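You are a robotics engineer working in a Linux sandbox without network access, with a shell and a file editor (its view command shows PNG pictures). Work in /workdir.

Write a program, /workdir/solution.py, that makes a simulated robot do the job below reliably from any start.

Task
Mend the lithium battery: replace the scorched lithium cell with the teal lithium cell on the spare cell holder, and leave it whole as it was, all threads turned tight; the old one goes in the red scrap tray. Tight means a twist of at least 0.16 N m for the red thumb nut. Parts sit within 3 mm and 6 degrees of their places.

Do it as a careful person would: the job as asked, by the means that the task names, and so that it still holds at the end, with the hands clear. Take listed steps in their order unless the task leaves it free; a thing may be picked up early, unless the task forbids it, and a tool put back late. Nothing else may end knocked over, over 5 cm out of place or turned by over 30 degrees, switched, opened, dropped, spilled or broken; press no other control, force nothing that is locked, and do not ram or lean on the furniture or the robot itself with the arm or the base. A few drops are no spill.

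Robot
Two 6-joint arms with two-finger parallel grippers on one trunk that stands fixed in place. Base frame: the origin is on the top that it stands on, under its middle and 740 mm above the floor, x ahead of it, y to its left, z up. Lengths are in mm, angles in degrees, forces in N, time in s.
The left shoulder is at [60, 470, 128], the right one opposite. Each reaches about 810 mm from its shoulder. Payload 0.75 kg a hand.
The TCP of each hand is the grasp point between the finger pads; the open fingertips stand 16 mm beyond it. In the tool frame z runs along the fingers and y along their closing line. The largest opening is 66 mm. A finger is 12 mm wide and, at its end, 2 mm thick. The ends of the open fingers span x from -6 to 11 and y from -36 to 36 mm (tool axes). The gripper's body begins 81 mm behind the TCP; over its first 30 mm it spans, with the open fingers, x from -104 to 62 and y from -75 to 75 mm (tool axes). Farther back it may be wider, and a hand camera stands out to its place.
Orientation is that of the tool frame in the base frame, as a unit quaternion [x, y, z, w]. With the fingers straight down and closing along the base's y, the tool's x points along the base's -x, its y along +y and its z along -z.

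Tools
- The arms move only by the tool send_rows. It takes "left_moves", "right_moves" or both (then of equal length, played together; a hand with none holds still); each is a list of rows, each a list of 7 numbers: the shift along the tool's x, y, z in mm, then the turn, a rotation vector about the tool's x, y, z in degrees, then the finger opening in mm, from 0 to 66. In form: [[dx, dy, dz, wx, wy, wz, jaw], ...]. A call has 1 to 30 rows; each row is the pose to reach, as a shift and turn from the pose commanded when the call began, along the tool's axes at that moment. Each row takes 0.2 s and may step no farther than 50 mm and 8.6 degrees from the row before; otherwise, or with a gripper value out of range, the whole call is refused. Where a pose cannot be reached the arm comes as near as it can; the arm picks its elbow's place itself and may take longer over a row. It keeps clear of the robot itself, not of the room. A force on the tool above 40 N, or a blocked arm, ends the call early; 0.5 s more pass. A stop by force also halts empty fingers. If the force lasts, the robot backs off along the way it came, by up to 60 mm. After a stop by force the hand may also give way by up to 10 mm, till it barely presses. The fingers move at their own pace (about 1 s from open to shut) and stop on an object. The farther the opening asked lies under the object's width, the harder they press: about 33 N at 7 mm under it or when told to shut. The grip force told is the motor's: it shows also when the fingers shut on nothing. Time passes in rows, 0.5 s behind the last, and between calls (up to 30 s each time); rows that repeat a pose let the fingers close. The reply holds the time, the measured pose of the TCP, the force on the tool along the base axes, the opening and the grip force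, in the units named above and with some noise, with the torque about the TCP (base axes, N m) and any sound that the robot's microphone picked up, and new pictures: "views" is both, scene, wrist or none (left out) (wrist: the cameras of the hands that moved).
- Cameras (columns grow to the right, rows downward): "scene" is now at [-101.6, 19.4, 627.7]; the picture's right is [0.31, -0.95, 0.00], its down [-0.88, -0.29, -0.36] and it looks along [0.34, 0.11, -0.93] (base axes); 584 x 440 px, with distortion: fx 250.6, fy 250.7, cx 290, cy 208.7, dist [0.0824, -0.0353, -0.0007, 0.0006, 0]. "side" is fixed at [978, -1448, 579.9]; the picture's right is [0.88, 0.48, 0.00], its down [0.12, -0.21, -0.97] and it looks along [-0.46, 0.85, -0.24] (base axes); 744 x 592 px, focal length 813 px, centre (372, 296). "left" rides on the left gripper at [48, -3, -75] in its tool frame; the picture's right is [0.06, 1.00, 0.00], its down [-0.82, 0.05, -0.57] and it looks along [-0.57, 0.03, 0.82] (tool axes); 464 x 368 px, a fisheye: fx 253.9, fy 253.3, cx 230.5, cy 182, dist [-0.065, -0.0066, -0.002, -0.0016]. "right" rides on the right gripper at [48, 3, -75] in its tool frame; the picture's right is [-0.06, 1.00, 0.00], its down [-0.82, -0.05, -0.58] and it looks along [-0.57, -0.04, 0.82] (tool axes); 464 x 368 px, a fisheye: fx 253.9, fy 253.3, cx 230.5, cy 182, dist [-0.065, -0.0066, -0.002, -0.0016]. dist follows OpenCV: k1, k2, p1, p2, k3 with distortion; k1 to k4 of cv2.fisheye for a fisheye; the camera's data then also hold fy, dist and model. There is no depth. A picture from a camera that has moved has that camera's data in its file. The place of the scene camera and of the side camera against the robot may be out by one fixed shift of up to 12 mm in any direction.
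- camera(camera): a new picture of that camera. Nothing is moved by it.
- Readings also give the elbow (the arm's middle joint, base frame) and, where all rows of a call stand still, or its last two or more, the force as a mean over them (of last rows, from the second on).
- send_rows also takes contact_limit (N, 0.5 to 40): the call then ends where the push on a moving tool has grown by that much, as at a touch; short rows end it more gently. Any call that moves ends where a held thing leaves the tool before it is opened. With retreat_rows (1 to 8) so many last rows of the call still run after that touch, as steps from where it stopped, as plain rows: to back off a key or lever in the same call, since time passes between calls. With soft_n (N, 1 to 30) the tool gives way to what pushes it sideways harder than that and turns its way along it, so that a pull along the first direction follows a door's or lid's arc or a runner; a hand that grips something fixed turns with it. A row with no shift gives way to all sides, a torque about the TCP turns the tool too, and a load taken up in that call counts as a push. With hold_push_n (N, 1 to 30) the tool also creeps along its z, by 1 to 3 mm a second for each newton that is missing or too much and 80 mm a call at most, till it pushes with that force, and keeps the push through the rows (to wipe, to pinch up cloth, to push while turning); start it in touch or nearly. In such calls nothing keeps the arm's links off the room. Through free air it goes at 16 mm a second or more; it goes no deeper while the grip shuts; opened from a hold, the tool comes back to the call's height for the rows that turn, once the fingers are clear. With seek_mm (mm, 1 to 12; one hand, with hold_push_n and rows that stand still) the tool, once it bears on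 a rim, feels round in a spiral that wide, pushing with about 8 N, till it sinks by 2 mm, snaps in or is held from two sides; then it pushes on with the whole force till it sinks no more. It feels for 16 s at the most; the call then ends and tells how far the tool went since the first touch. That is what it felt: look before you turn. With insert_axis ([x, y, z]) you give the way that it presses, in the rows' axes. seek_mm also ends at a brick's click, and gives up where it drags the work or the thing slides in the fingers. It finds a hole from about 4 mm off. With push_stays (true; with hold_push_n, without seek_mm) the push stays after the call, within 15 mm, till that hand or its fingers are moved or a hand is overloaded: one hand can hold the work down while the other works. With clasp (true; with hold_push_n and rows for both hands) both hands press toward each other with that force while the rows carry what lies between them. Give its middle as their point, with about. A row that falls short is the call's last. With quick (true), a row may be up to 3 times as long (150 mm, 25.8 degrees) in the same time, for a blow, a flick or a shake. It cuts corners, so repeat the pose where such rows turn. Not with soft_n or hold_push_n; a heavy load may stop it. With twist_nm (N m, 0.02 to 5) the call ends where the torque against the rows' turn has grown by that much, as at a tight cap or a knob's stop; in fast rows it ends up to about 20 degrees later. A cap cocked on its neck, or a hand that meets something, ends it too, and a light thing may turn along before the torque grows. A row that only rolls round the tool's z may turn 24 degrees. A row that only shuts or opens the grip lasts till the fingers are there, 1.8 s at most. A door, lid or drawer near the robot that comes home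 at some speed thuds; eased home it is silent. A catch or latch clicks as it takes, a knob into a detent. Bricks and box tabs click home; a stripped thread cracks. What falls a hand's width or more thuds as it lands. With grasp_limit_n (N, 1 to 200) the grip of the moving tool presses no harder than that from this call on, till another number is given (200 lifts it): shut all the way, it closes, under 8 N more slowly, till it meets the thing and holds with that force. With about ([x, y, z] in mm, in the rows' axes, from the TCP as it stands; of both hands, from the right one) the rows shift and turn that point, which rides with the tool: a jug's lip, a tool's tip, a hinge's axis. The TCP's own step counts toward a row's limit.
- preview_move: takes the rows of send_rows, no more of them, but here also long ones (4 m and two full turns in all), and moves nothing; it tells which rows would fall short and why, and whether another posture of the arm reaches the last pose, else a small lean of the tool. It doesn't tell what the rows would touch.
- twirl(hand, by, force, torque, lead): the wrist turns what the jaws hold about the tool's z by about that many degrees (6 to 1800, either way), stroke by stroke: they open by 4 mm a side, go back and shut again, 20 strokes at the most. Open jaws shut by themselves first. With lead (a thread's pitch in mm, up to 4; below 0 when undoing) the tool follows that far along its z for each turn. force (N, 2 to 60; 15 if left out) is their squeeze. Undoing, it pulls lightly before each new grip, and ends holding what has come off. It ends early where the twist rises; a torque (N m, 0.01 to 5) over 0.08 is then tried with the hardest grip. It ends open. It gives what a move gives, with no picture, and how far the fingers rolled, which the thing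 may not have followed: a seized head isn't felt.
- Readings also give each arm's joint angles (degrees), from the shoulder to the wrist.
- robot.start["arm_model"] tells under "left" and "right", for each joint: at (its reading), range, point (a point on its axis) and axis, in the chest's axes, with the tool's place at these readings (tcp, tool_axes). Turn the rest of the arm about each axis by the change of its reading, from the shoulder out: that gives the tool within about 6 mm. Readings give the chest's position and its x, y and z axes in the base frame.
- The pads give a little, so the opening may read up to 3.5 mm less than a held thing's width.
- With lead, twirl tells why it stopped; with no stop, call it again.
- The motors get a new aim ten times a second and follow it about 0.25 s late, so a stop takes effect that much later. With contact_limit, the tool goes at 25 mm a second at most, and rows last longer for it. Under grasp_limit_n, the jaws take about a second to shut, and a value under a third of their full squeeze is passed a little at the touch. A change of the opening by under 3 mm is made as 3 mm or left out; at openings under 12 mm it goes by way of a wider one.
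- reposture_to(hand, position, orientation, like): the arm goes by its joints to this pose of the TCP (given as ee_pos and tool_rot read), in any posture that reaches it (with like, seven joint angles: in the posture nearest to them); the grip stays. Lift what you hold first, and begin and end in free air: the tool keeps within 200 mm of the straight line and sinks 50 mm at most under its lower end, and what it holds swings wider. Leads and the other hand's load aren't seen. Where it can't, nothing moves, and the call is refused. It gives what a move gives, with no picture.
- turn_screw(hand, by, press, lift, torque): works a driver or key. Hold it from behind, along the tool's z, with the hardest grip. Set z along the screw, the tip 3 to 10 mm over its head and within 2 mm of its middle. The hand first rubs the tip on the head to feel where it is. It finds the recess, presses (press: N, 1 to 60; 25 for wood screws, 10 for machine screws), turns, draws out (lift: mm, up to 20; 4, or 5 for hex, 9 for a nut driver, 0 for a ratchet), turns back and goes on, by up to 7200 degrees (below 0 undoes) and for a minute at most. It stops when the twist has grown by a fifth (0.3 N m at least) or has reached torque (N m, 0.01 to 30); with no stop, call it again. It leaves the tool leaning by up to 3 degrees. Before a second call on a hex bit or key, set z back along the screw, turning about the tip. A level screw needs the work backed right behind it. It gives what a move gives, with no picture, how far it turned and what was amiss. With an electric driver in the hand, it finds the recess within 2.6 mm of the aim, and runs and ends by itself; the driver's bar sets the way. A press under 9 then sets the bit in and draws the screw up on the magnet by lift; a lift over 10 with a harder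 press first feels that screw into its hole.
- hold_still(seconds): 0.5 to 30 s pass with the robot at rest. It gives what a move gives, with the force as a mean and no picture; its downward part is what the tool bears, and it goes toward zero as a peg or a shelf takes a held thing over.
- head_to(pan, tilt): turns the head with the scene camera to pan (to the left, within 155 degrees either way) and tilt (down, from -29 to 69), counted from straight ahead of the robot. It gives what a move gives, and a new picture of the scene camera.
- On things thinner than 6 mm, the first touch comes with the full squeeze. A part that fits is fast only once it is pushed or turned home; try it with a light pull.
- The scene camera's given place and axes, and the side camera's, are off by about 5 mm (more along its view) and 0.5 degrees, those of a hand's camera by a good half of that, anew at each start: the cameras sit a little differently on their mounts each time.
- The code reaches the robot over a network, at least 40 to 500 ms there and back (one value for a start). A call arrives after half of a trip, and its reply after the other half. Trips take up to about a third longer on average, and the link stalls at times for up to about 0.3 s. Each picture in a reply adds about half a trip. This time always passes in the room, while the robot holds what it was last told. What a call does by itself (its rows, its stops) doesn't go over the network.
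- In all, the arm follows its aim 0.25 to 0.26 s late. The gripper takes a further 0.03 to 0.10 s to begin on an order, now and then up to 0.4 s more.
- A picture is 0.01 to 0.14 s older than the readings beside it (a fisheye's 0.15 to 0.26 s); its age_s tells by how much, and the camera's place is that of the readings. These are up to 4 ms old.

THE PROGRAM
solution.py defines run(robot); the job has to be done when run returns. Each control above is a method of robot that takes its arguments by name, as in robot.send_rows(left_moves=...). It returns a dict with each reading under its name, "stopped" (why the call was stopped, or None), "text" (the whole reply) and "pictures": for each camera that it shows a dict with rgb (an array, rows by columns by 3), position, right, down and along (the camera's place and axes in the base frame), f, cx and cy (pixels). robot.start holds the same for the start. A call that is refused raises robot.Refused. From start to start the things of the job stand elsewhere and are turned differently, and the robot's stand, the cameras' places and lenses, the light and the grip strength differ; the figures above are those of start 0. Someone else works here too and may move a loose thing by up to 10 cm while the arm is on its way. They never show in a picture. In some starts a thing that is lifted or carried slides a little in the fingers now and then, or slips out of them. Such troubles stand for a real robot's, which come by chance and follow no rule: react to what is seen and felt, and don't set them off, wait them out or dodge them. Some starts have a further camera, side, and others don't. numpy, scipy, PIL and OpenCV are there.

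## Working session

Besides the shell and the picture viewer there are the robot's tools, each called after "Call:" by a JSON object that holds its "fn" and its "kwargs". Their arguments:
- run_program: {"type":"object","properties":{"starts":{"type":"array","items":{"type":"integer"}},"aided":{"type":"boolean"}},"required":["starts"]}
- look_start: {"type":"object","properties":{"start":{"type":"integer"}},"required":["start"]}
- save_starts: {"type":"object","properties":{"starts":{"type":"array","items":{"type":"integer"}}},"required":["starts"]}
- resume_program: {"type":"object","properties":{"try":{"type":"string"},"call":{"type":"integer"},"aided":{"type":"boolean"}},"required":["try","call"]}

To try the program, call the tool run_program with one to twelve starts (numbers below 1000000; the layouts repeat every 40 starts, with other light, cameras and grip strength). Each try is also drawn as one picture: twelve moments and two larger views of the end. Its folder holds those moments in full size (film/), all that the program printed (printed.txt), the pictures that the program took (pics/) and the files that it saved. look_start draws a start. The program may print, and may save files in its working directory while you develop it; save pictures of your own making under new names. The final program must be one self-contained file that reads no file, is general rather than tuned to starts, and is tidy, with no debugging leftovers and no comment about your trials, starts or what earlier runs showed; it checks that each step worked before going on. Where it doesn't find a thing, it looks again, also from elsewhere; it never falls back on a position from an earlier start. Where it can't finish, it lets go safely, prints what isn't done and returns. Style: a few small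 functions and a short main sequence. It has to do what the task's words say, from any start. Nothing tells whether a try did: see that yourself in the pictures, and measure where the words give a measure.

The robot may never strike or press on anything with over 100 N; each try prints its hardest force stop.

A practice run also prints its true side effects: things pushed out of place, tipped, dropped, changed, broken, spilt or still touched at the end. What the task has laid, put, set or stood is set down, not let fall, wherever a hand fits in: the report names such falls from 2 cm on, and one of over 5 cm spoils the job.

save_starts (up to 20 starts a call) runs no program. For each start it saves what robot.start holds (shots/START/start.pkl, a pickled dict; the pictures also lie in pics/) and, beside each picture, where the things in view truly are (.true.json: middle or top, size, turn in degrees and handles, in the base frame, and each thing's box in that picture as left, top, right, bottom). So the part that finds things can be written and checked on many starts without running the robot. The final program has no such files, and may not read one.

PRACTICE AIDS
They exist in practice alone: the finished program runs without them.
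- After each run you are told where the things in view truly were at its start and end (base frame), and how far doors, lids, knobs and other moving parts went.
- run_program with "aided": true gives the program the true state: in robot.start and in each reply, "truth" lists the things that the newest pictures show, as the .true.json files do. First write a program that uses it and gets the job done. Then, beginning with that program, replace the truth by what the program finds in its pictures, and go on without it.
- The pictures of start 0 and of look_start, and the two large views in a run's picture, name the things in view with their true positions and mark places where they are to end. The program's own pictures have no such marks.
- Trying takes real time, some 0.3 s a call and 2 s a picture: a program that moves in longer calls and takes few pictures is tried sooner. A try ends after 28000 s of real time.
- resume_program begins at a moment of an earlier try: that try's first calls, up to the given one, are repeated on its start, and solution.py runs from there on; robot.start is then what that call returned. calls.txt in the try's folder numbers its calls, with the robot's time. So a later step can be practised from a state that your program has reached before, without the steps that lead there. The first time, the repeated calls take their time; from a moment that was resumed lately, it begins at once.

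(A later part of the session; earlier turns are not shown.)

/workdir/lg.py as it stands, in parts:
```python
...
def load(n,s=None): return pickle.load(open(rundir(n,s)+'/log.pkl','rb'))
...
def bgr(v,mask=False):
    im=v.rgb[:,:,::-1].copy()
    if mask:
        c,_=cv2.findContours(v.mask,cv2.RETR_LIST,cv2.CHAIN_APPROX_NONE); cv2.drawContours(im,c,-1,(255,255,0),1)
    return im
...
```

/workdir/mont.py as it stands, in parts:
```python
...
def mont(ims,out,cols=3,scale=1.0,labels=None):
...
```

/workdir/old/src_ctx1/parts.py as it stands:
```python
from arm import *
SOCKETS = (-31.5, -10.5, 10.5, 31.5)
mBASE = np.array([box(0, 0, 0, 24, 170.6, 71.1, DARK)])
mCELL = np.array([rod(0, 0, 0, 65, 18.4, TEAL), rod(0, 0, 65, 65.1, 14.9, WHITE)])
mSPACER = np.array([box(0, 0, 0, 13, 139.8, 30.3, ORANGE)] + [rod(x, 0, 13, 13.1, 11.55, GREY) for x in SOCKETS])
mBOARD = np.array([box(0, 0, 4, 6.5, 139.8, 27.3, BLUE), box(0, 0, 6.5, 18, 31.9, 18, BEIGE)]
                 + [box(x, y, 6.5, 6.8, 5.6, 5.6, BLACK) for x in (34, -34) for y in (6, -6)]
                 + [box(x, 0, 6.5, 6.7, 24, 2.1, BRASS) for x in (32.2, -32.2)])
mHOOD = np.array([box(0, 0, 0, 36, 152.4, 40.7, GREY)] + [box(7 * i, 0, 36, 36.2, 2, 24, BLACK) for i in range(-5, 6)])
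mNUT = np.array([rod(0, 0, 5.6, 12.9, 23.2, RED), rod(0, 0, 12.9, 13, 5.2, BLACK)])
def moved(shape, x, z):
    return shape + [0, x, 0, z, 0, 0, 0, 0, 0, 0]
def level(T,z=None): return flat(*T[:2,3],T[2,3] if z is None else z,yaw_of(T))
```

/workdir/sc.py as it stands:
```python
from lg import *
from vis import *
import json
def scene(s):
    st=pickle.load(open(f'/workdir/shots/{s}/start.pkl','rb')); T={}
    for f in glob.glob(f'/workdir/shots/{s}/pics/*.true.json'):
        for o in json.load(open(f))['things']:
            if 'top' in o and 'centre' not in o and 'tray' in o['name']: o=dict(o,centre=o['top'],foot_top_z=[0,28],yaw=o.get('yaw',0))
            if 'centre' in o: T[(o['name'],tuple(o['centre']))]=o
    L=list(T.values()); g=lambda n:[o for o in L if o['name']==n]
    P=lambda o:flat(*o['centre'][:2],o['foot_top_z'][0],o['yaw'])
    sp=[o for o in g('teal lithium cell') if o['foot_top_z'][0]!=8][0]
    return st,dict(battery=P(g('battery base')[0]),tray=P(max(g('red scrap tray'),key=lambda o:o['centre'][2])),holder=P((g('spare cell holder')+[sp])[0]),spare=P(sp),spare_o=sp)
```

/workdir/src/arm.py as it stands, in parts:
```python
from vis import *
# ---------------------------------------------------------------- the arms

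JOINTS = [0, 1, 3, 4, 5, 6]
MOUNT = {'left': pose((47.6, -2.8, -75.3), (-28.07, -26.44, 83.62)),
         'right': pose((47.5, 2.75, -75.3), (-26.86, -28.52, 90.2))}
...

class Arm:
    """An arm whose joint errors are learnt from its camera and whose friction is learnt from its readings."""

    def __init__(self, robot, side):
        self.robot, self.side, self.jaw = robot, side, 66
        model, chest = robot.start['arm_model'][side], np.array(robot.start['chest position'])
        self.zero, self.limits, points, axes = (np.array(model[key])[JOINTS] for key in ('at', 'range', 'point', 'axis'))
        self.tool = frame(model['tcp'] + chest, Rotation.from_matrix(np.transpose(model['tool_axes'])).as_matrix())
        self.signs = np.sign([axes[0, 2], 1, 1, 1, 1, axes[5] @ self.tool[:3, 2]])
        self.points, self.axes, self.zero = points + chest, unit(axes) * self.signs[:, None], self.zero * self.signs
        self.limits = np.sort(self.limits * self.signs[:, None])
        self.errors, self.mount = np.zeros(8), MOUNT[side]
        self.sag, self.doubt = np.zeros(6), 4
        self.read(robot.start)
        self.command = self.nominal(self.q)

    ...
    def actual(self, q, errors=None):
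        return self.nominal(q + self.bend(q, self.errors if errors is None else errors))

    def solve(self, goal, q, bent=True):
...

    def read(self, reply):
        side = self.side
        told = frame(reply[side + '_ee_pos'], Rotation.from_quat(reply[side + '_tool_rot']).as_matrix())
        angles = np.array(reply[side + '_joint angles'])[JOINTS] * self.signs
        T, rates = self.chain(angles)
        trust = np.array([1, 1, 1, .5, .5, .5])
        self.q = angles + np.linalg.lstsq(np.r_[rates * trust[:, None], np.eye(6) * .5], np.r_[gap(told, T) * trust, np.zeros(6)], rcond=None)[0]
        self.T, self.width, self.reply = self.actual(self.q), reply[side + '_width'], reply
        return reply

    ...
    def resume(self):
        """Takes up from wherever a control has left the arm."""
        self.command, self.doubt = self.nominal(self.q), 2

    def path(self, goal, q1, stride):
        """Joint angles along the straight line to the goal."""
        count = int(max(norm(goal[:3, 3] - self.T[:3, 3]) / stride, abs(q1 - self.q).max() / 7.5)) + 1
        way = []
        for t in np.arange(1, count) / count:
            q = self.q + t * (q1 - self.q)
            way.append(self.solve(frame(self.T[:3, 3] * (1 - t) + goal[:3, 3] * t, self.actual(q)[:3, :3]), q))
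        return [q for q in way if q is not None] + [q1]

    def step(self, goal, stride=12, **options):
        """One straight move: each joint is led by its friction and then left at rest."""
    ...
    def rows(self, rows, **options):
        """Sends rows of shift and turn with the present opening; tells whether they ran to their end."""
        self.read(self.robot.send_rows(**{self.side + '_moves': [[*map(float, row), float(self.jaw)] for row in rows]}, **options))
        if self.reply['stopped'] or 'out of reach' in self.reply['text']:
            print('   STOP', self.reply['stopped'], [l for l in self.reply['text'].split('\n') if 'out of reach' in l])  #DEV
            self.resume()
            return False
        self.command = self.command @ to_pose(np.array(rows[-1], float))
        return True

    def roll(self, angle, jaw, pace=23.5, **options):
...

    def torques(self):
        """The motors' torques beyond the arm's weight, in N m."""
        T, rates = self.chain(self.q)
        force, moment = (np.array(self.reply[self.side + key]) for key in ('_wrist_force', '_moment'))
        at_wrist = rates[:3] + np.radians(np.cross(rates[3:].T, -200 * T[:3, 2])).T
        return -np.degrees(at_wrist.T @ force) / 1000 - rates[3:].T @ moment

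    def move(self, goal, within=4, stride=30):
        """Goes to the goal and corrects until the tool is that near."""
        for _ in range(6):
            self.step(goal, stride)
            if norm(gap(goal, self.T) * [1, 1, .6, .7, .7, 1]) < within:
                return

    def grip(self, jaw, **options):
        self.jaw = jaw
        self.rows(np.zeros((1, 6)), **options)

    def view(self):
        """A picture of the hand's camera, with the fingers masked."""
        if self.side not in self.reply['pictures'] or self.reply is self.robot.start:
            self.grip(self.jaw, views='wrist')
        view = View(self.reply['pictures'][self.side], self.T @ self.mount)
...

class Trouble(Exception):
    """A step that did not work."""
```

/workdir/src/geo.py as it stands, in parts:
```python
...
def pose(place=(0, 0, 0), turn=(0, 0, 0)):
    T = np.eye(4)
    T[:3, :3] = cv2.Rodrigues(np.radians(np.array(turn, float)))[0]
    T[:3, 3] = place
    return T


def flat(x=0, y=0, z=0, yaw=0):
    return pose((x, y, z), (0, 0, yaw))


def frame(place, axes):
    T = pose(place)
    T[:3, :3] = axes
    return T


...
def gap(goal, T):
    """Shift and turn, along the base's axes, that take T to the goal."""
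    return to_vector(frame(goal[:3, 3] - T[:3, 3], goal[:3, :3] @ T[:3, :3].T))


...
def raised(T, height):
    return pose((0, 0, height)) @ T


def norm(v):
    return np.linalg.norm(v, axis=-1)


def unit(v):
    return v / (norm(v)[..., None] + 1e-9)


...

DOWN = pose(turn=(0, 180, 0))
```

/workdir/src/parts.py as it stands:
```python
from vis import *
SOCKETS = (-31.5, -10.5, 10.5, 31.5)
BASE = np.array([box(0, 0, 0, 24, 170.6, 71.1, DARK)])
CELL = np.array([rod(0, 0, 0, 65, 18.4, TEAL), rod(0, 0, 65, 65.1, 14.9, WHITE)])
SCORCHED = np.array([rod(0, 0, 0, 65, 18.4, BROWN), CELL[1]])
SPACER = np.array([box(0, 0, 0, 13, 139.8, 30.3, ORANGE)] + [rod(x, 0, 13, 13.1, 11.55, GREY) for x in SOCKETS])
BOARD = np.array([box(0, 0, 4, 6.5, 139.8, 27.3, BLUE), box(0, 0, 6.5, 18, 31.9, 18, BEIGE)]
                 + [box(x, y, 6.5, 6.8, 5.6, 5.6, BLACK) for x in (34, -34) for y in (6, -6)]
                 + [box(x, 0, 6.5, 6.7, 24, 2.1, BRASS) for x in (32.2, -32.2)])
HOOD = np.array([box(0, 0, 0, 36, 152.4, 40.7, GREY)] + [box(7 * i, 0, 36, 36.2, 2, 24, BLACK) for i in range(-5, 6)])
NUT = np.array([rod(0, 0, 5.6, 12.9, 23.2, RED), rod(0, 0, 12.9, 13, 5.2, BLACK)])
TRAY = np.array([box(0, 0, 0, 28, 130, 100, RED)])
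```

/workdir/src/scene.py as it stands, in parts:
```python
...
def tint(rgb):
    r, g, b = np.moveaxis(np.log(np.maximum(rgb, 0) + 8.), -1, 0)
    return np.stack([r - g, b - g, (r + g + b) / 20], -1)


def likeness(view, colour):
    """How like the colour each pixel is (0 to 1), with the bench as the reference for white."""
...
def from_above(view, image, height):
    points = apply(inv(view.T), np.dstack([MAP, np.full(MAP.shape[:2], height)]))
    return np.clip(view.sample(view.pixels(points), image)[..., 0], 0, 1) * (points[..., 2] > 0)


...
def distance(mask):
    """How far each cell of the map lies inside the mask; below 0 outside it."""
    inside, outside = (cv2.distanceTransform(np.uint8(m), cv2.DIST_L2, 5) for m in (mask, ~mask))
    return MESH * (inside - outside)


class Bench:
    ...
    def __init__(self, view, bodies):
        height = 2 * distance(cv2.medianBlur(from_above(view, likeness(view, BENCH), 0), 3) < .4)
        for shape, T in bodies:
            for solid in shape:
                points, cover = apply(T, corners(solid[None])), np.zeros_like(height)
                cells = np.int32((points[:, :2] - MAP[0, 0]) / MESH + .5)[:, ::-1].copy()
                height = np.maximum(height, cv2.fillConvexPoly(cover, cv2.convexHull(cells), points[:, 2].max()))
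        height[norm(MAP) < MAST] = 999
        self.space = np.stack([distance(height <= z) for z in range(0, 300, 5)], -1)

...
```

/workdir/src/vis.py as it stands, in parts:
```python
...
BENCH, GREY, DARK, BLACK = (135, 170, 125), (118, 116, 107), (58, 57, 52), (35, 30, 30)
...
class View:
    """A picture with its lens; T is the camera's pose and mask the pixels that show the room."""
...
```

View /workdir/v/m.png

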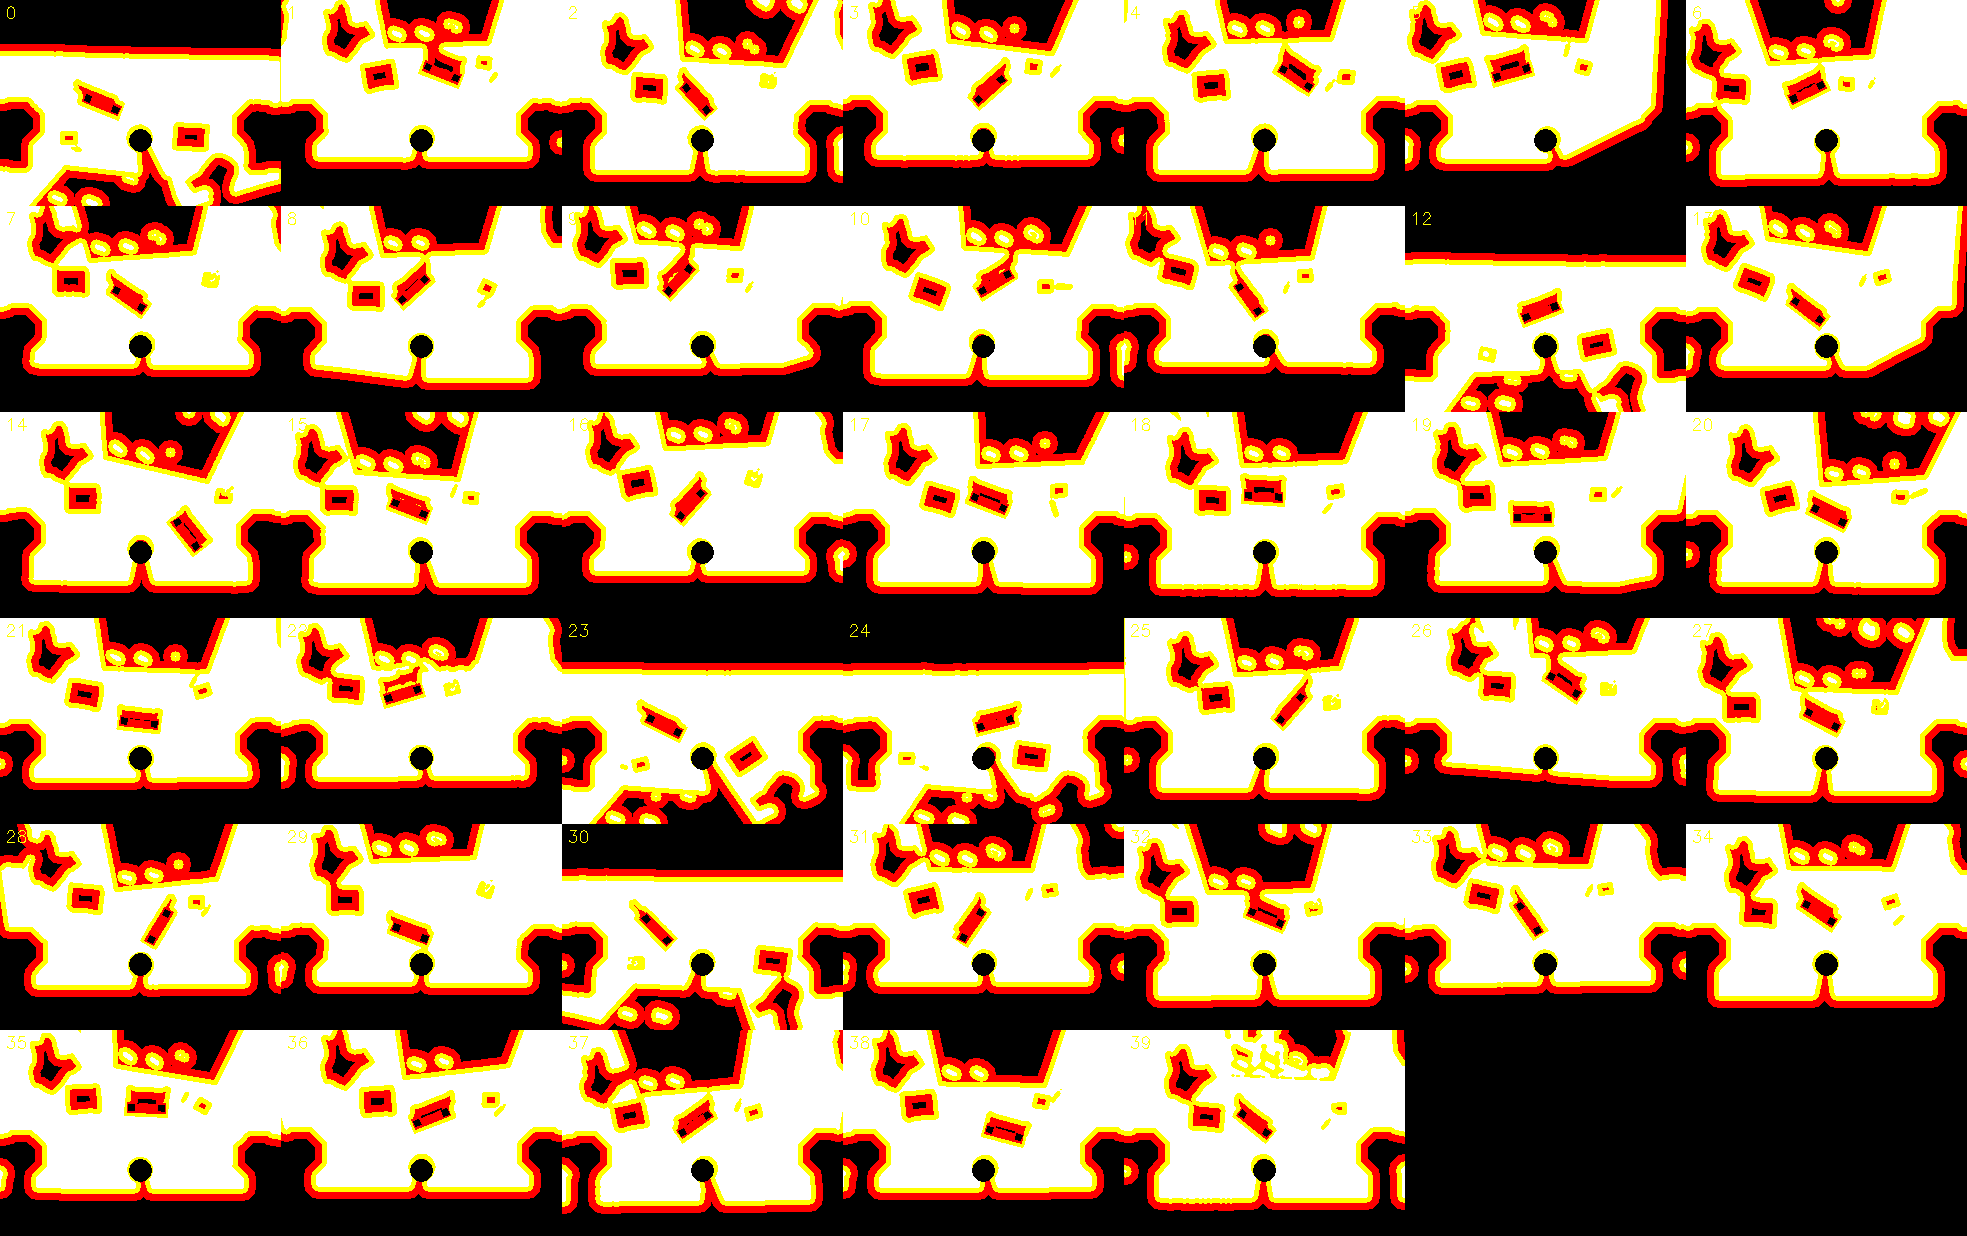

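```bash
cd /workdir && cat > t10.py <<'EOF'
from sc import *
from scene import *
ims=[]
for s in (39,22,15,9,8,14,0,29,1,31):
    st,t=scene(s); v=View(st['pictures']['scene'])
    green = -tint(v.image)[..., :2].max(-1)
    low, high = np.percentile(green[v.mask > 0], [75, 95]); b=np.median(v.image[(green > low) & (green < high)], 0)
    d=norm(tint(v.image*BENCH/b)-tint(BENCH))/norm(tint(GREY)-tint(BENCH))
    print(s,b,low,high)
    ims+=[bgr(v),cv2.applyColorMap(np.uint8(np.clip(d,0,1)*255),cv2.COLORMAP_JET)]
mont(ims,'v/m.png',4,.75)
EOF
rm v/m.png; python3 t10.py
```

```text
39 [169.25 192.6  147.67] 0.10953080654144287 0.13220739364624023
22 [179.73 210.18 163.95] 0.13991975784301758 0.15985033512115476
15 [165.17 193.89 146.46] 0.14144384860992432 0.16569445133209226
9 [125.17 149.42 116.39] 0.15405714511871338 0.17997016906738278
8 [ 95.08 125.06 100.6 ] 0.18761026859283447 0.21401014328002926
14 [107.17 128.46  96.97] 0.15793192386627197 0.17952919006347656
0 [ 95.14 112.8   83.13] 0.13935482501983643 0.16647996902465817
29 [106.35 123.73  90.89] 0.13137304782867432 0.14926385879516602
1 [125.48 163.84 132.5 ] 0.19111740589141846 0.21658813953399653
31 [138.18 158.71 120.23] 0.10368037223815918 0.14304733276367188
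```

View /workdir/v/m.png

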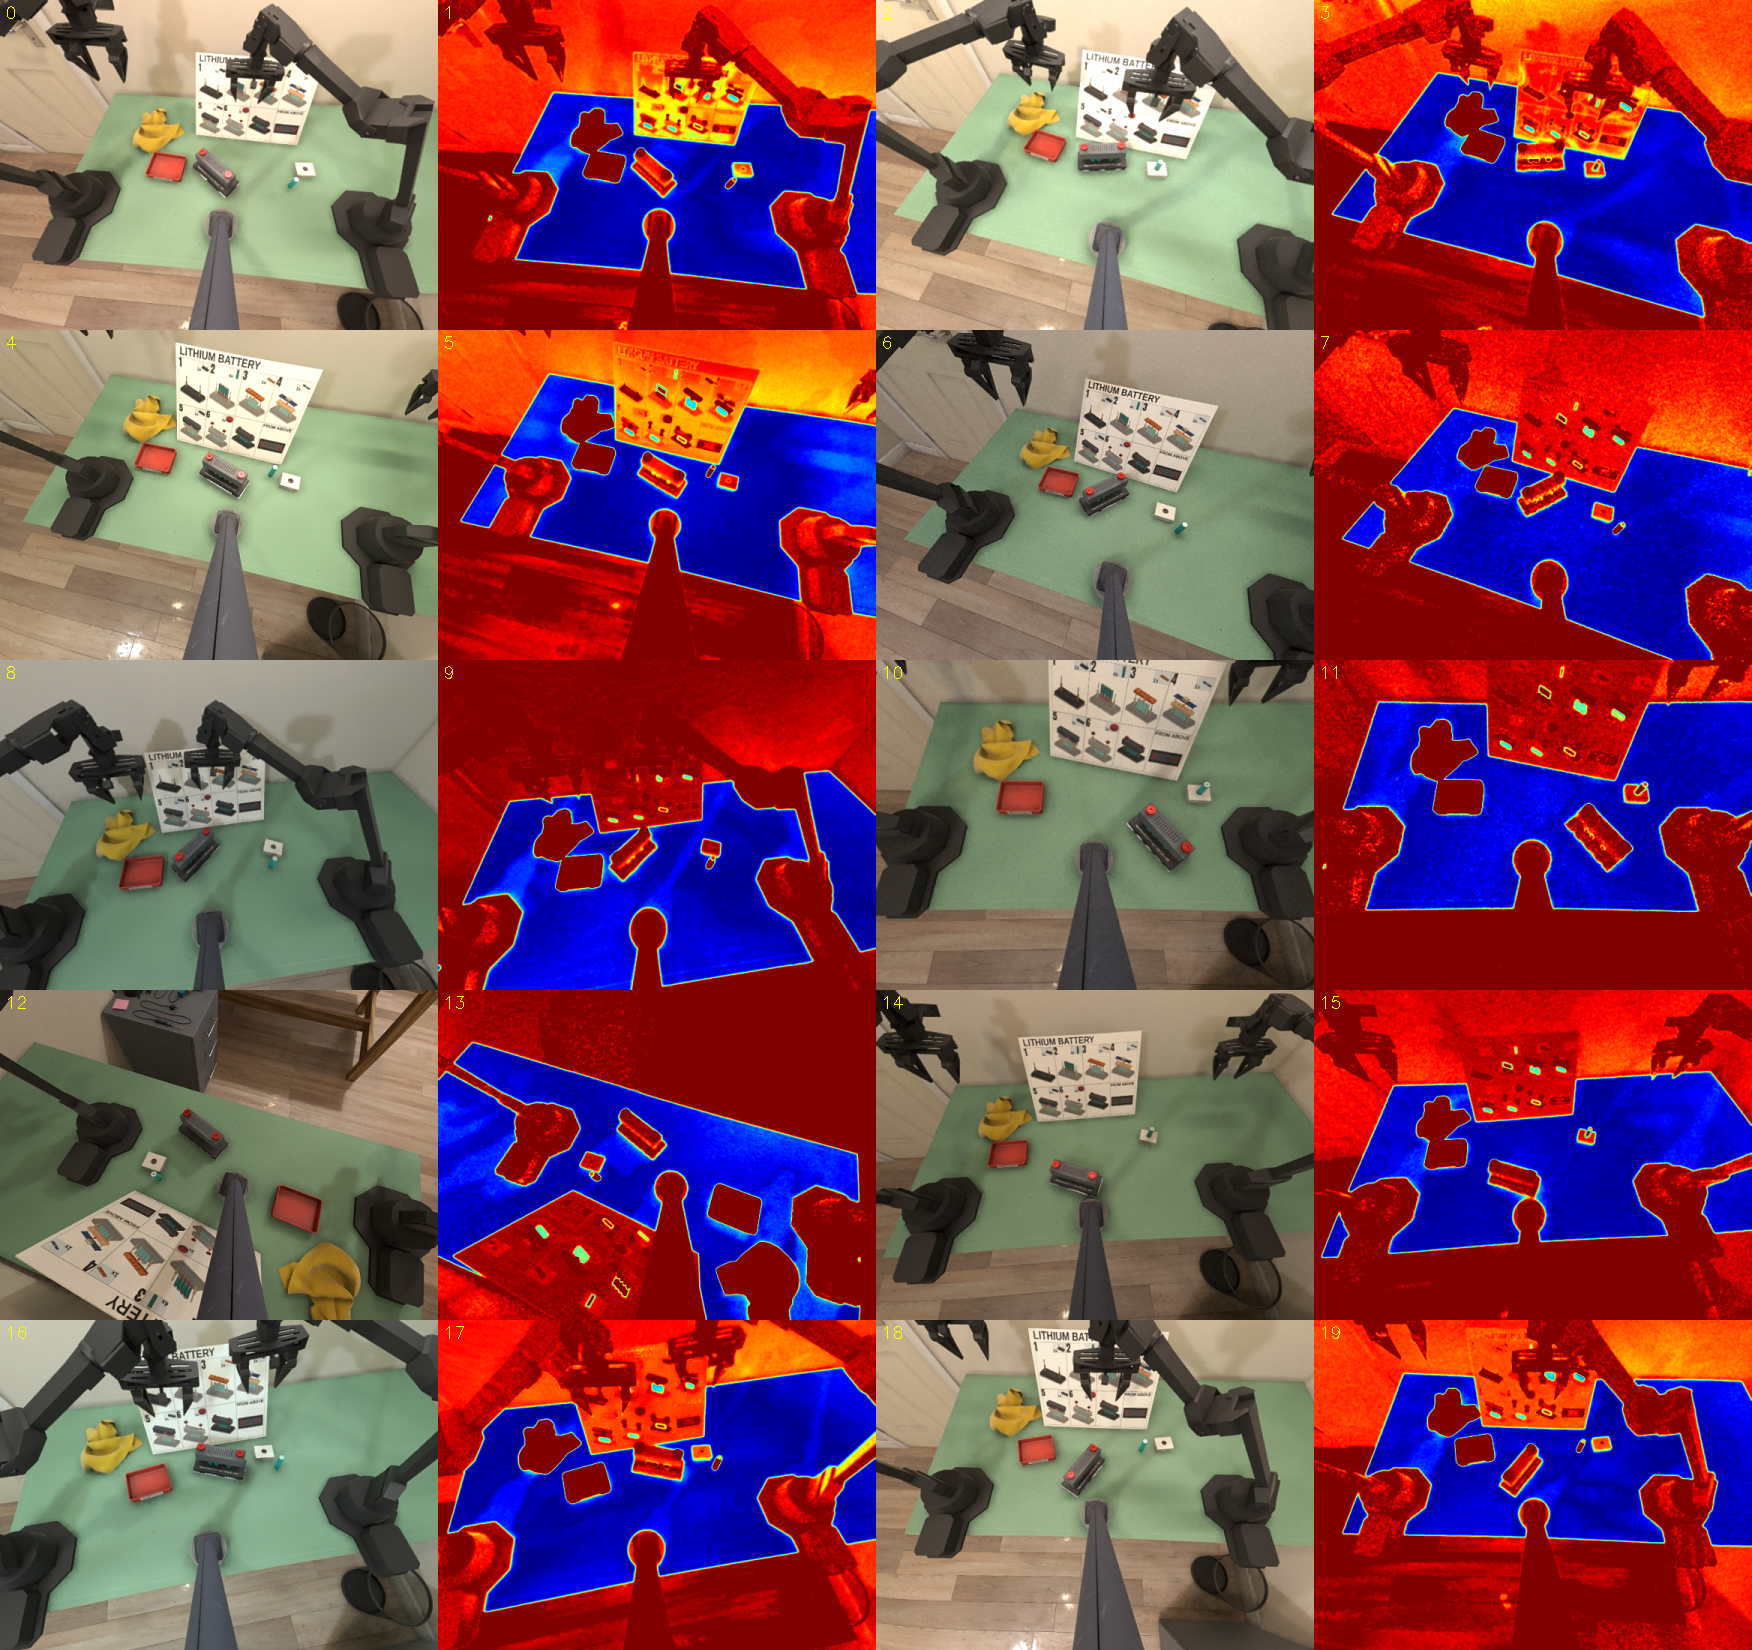

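```bash
cd /workdir && python3 - <<'EOF'
s=open('src/scene.py').read()
s=s.replace("""        height = 2 * distance(cv2.medianBlur(from_above(view, likeness(view, BENCH), 0), 3) < .4)
""","""        bare = np.uint8(cv2.medianBlur(from_above(view, likeness(view, BENCH), 0), 3) > .8)
        height = 2 * distance(cv2.morphologyEx(bare, cv2.MORPH_OPEN, np.ones((7, 7))) == 0)
""")
open('src/scene.py','w').write(s)

s=open('src/arm.py').read()
s=s.replace("from vis import *","from scene import *")
s=s.replace('''

class Arm:''','''DOWN = pose(turn=(0, 180, 0))


class Trouble(Exception):
    """A step that did not work."""


class Arm:''')
s=s[:s.rindex("class Trouble")]
s=s.replace("self.robot, self.side, self.jaw = robot, side, 66","self.robot, self.side, self.jaw, self.held = robot, side, 66, None")
s=s.replace('''        self.errors, self.mount = np.zeros(8), MOUNT[side]
''','''        self.errors, self.mount = np.zeros(8), MOUNT[side]
        self.shoulder = self.points[0, :2]
        self.home = flat(230, .8 * self.shoulder[1], 330, -20 * np.sign(self.shoulder[1])) @ DOWN
''')
s=s.replace('''    def read(self, reply):''','''    def excess(self, place):
        """How far a place lies beyond the reach of the upright hand."""
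        return norm(place[..., :2] - self.shoulder) - np.sqrt(600 ** 2 - (place[..., 2] + 72) ** 2)

    def within_reach(self, goal):
        return pose((*unit(self.shoulder - goal[:2, 3]) * max(self.excess(goal[:3, 3]), 0), 0)) @ goal

    def read(self, reply):''')
s=s.replace('''        """Joint angles along the straight line to the goal."""
        count = int(max(norm(goal[:3, 3] - self.T[:3, 3]) / stride, abs(q1 - self.q).max() / 7.5)) + 1
        way = []
        for t in np.arange(1, count) / count:
            q = self.q + t * (q1 - self.q)
            way.append(self.solve(frame(self.T[:3, 3] * (1 - t) + goal[:3, 3] * t, self.actual(q)[:3, :3]), q))
        return [q for q in way if q is not None] + [q1]
''','''        """Joint angles along the straight line to the goal, bent round the mast and the shoulder."""
        count = int(max(norm(goal[:3, 3] - self.T[:3, 3]) / stride, abs(q1 - self.q).max() / 7.5)) + 1
        places, angles = np.linspace(self.T[:3, 3], goal[:3, 3], count + 1), np.linspace(self.q, q1, count + 1)
        for middle, radius in ((0, 170), (self.shoulder, 220)):
            away = places[:, :2] - middle
            places[:, :2] += unit(away) * np.maximum(min(radius, *norm(away[[0, -1]])) - norm(away), 0)[:, None]
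        way = [self.solve(frame(place, self.actual(q)[:3, :3]), q) for place, q in zip(places[1:-1], angles[1:-1])]
        return [q for q in way if q is not None] + [q1]
''')
s=s.replace('''            self.resume()
            return False
''','''            self.resume()
            if 'left the tool' in str(self.reply['stopped']):
                raise Trouble('something slipped out of the %s hand' % self.side)
            return False
''')
s=s.replace('''    def torques(self):''','''    def leeway(self, sense):
        """How far the wrist can turn on in that sense."""
        told = self.reply.get(self.side + " joints allow a turn about the tool's z of", (360, 360))
        return max(0, min(160 - sense * self.q[5], abs(told[int(sense < 0)]) - 5))

    def torques(self):''')
s=s.replace('''            if norm(gap(goal, self.T) * [1, 1, .6, .7, .7, 1]) < within:
                return
''','''            if norm(gap(goal, self.T) * [1, 1, .6, .7, .7, 1]) < within:
                return True
        return False

    def travel(self, goal):
        """Goes over everything on the bench, and ends above the goal."""
        height = CLEARANCE + (self.held.grip if self.held else 20)
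        if self.T[2, 3] < height - 15:
            self.step(self.within_reach(raised(self.T, height - self.T[2, 3])), 25)
        self.move(self.within_reach(raised(goal, max(height - goal[2, 3], 0))), 10)
''')
s=s.replace("JOINTS = [0, 1, 3, 4, 5, 6]\n","JOINTS, CLEARANCE = [0, 1, 3, 4, 5, 6], 130\n")
open('src/arm.py','w').write(s)
s=open('src/geo.py').read()
s=s.replace("\nDOWN = pose(turn=(0, 180, 0))\n\n","").rstrip()+"\n\n\n"
open('src/geo.py','w').write(s)
EOF
tail -30 src/arm.py; python3 - <<'EOF'
import sys; sys.path.insert(0,'/workdir')
from lg import *
log,notes=load(12,36)
for i in (20,21,22,23,24,25,26): print([ (k,v) for k,v in log[i][2].items() if 'allow' in k], log[i][2]['right_joint angles'][6])
print(log[22][2]['text'])
st=pickle.load(open('/workdir/shots/0/start.pkl','rb')); print(st['arm_model']['right']['range'])
import json
for s in range(40):
    st=pickle.load(open(f'/workdir/shots/{s}/start.pkl','rb')); print(s,[round(x) for x in st['left_ee_pos']+st['right_ee_pos']],end='|')
EOF
```

```text
    def find_mount(self, view):
        """Places the camera on the hand by the outline of the open fingers; gives the match."""
        points = np.linspace(FINGER_EDGES[:, 0], FINGER_EDGES[:, 1], 24, axis=1).reshape(-1, 3) + [0, 33, 0]
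        directions = np.repeat(unit(FINGER_EDGES[:, 1] - FINGER_EDGES[:, 0]), 24, 0)
        edges = np.r_[points, points * [1, -1, 1]], np.r_[directions, directions * [-1, 1, -1]], np.full((144, 3), -.577)
        prior = inv(MOUNT[self.side])
        T = view.search(edges, prior @ np.array([pose(v) for v in grid(span(8, 1), span(6, 1), span(9, 3))]), 1.5)
        camera = MOUNT[self.side][:3, 3]
        edges = (edges[0] - camera, *edges[1:])
        T, match, _ = view.refine(lambda T: edges, prior @ pose(camera), [6, 6, 8, .6, .6, .6], T @ pose(camera), (4, 3, 2, 1.5))
        return pose(camera) @ inv(T), match

    def calibrate(self, sights, guess):
        """Finds the joint errors from sights (joint angles, pose in the camera, weight) of one thing on the bench."""
        floor = np.diag([.3, .3, .4, .15, .15, .1]) ** 2
        roots = [np.linalg.cholesky(np.linalg.inv(np.linalg.inv(w + 1e-3 * np.eye(6)) + floor)).T for _, _, w in sights]

        def miss(x):
            thing, mount = flat(x[14], x[15], 0, x[16]), to_pose(x[8:14]) @ self.first_mount
            misses = [root @ to_vector(inv(self.actual(q, x[:8]) @ mount @ T) @ thing) for (q, T, _), root in zip(sights, roots)]
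            return np.concatenate(misses + [x[:14] / [1, 1.5, 1.5, 2, 3, 2, .1, .1, .3, .3, .3, .7, .7, .7]])

        x = least_squares(miss, np.r_[self.errors, np.zeros(6), guess[:2, 3], yaw_of(guess)], loss='soft_l1', f_scale=2, max_nfev=30).x
        self.errors, self.mount = x[:8], to_pose(x[8:14]) @ self.first_mount
        self.T = self.actual(self.q)
        self.cal = x  #DEV
        return flat(x[14], x[15], 0, x[16]), np.sqrt(np.mean(miss(x) ** 2))


[("right joints allow a turn about the tool's z of", [10.0, -330.0])] 160.0
[("right joints allow a turn about the tool's z of", [10.0, -330.0])] 159.9
[("right joints allow a turn about the tool's z of", [10.0, -330.0])] 159.9
[("right joints allow a turn about the tool's z of", [330.0, -10.0])] -159.6
[("right joints allow a turn about the tool's z of", [10.0, -330.0])] 159.2
[("right joints allow a turn about the tool's z of", [330.0, -10.0])] -159.9
[("right joints allow a turn about the tool's z of", [10.0, -330.0])] 159.4
time: 46.8
left_ee_pos: [229.0, 381.0, 331.2]
left_tool_rot: [0.173, 0.985, -0.004, 0.002]
left_wrist_force: [-0.4, -0.4, -1.0]
left_mean force: [-0.31, -0.04, -0.02]
left_moment: [-0.01, -0.05, 0.02]
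left_width: 65.9
left_grip_force: 0.0
left_joint angles: [27.4, -28.2, 0.0, 96.6, 0.4, 111.2, 7.6]
left_elbow: [-19.0, 511.1, 420.9]
right_ee_pos: [181.8, 12.5, 112.3]
right_tool_rot: [0.671, 0.741, -0.02, 0.008]
right_wrist_force: [-3.9, -12.1, -4.2]
right_mean force: [-3.93, -12.89, -4.86]
right_moment: [0.39, -0.1, -0.02]
right_width: 38.1
right_grip_force: 0.1
right_joint angles: [75.7, 31.8, 0.0, 65.8, 0.3, 84.8, 159.9]
right_elbow: [110.9, -268.0, 352.0]
right joints allow a turn about the tool's z of: [10.0, -330.0]
chest position: [-0.0, 0.0, 128.0]
chest axes: [[1.0, 0.0, 0.0], [0.0, 1.0, 0.0], [0.0, 0.0, 1.0]]
head pan, tilt: [-10.3, 60.7]
[[-175.0, 175.0], [-104.0, 70.0], [0.0, 0.0], [2.0, 178.0], [-175.0, 175.0], [-105.0, 126.0], [-175.0, 175.0]]
0 [364, 430, 286, 396, -470, 204]|1 [286, 49, 272, 307, -178, 290]|2 [278, 219, 332, 285, -57, 287]|3 [328, 134, 268, 341, -95, 239]|4 [349, 62, 238, 308, -284, 341]|5 [309, 372, 281, 396, -470, 205]|6 [278, 313, 319, 300, -470, 315]|7 [286, 306, 350, 289, -27, 238]|8 [302, 186, 273, 351, -51, 238]|9 [254, 333, 362, 396, -470, 205]|10 [329, 132, 240, 303, -185, 304]|11 [338, 469, 338, 396, -470, 205]|12 [341, 97, 239, 322, -147, 240]|13 [283, 309, 331, 396, -470, 204]|14 [397, 470, 258, 303, -323, 263]|15 [342, 404, 336, 396, -470, 205]|16 [340, 312, 240, 289, -32, 238]|17 [326, 139, 239, 270, -106, 288]|18 [307, 177, 241, 345, -81, 238]|19 [269, 401, 305, 396, -470, 205]|20 [314, 164, 265, 334, -119, 239]|21 [347, 233, 240, 349, -62, 238]|22 [343, 282, 241, 288, -35, 258]|23 [354, 486, 302, 396, -469, 204]|24 [396, 471, 204, 321, -381, 346]|25 [347, 74, 238, 378, -382, 284]|26 [271, 104, 285, 296, -195, 290]|27 [310, 282, 294, 350, -54, 238]|28 [352, 44, 238, 330, -257, 270]|29 [338, 372, 285, 396, -470, 204]|30 [349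, 398, 294, 396, -470, 204]|31 [374, 340, 283, 290, -6, 238]|32 [306, 178, 240, 347, -72, 238]|33 [302, 290, 345, 290, -13, 238]|34 [295, 196, 291, 289, -23, 238]|35 [333, 121, 240, 333, -120, 239]|36 [328, 134, 239, 330, -128, 239]|37 [325, 338, 331, 289, -27, 238]|38 [343, 91, 238, 303, -184, 268]|39 [291, 300, 331, 350, -58, 238]|
```

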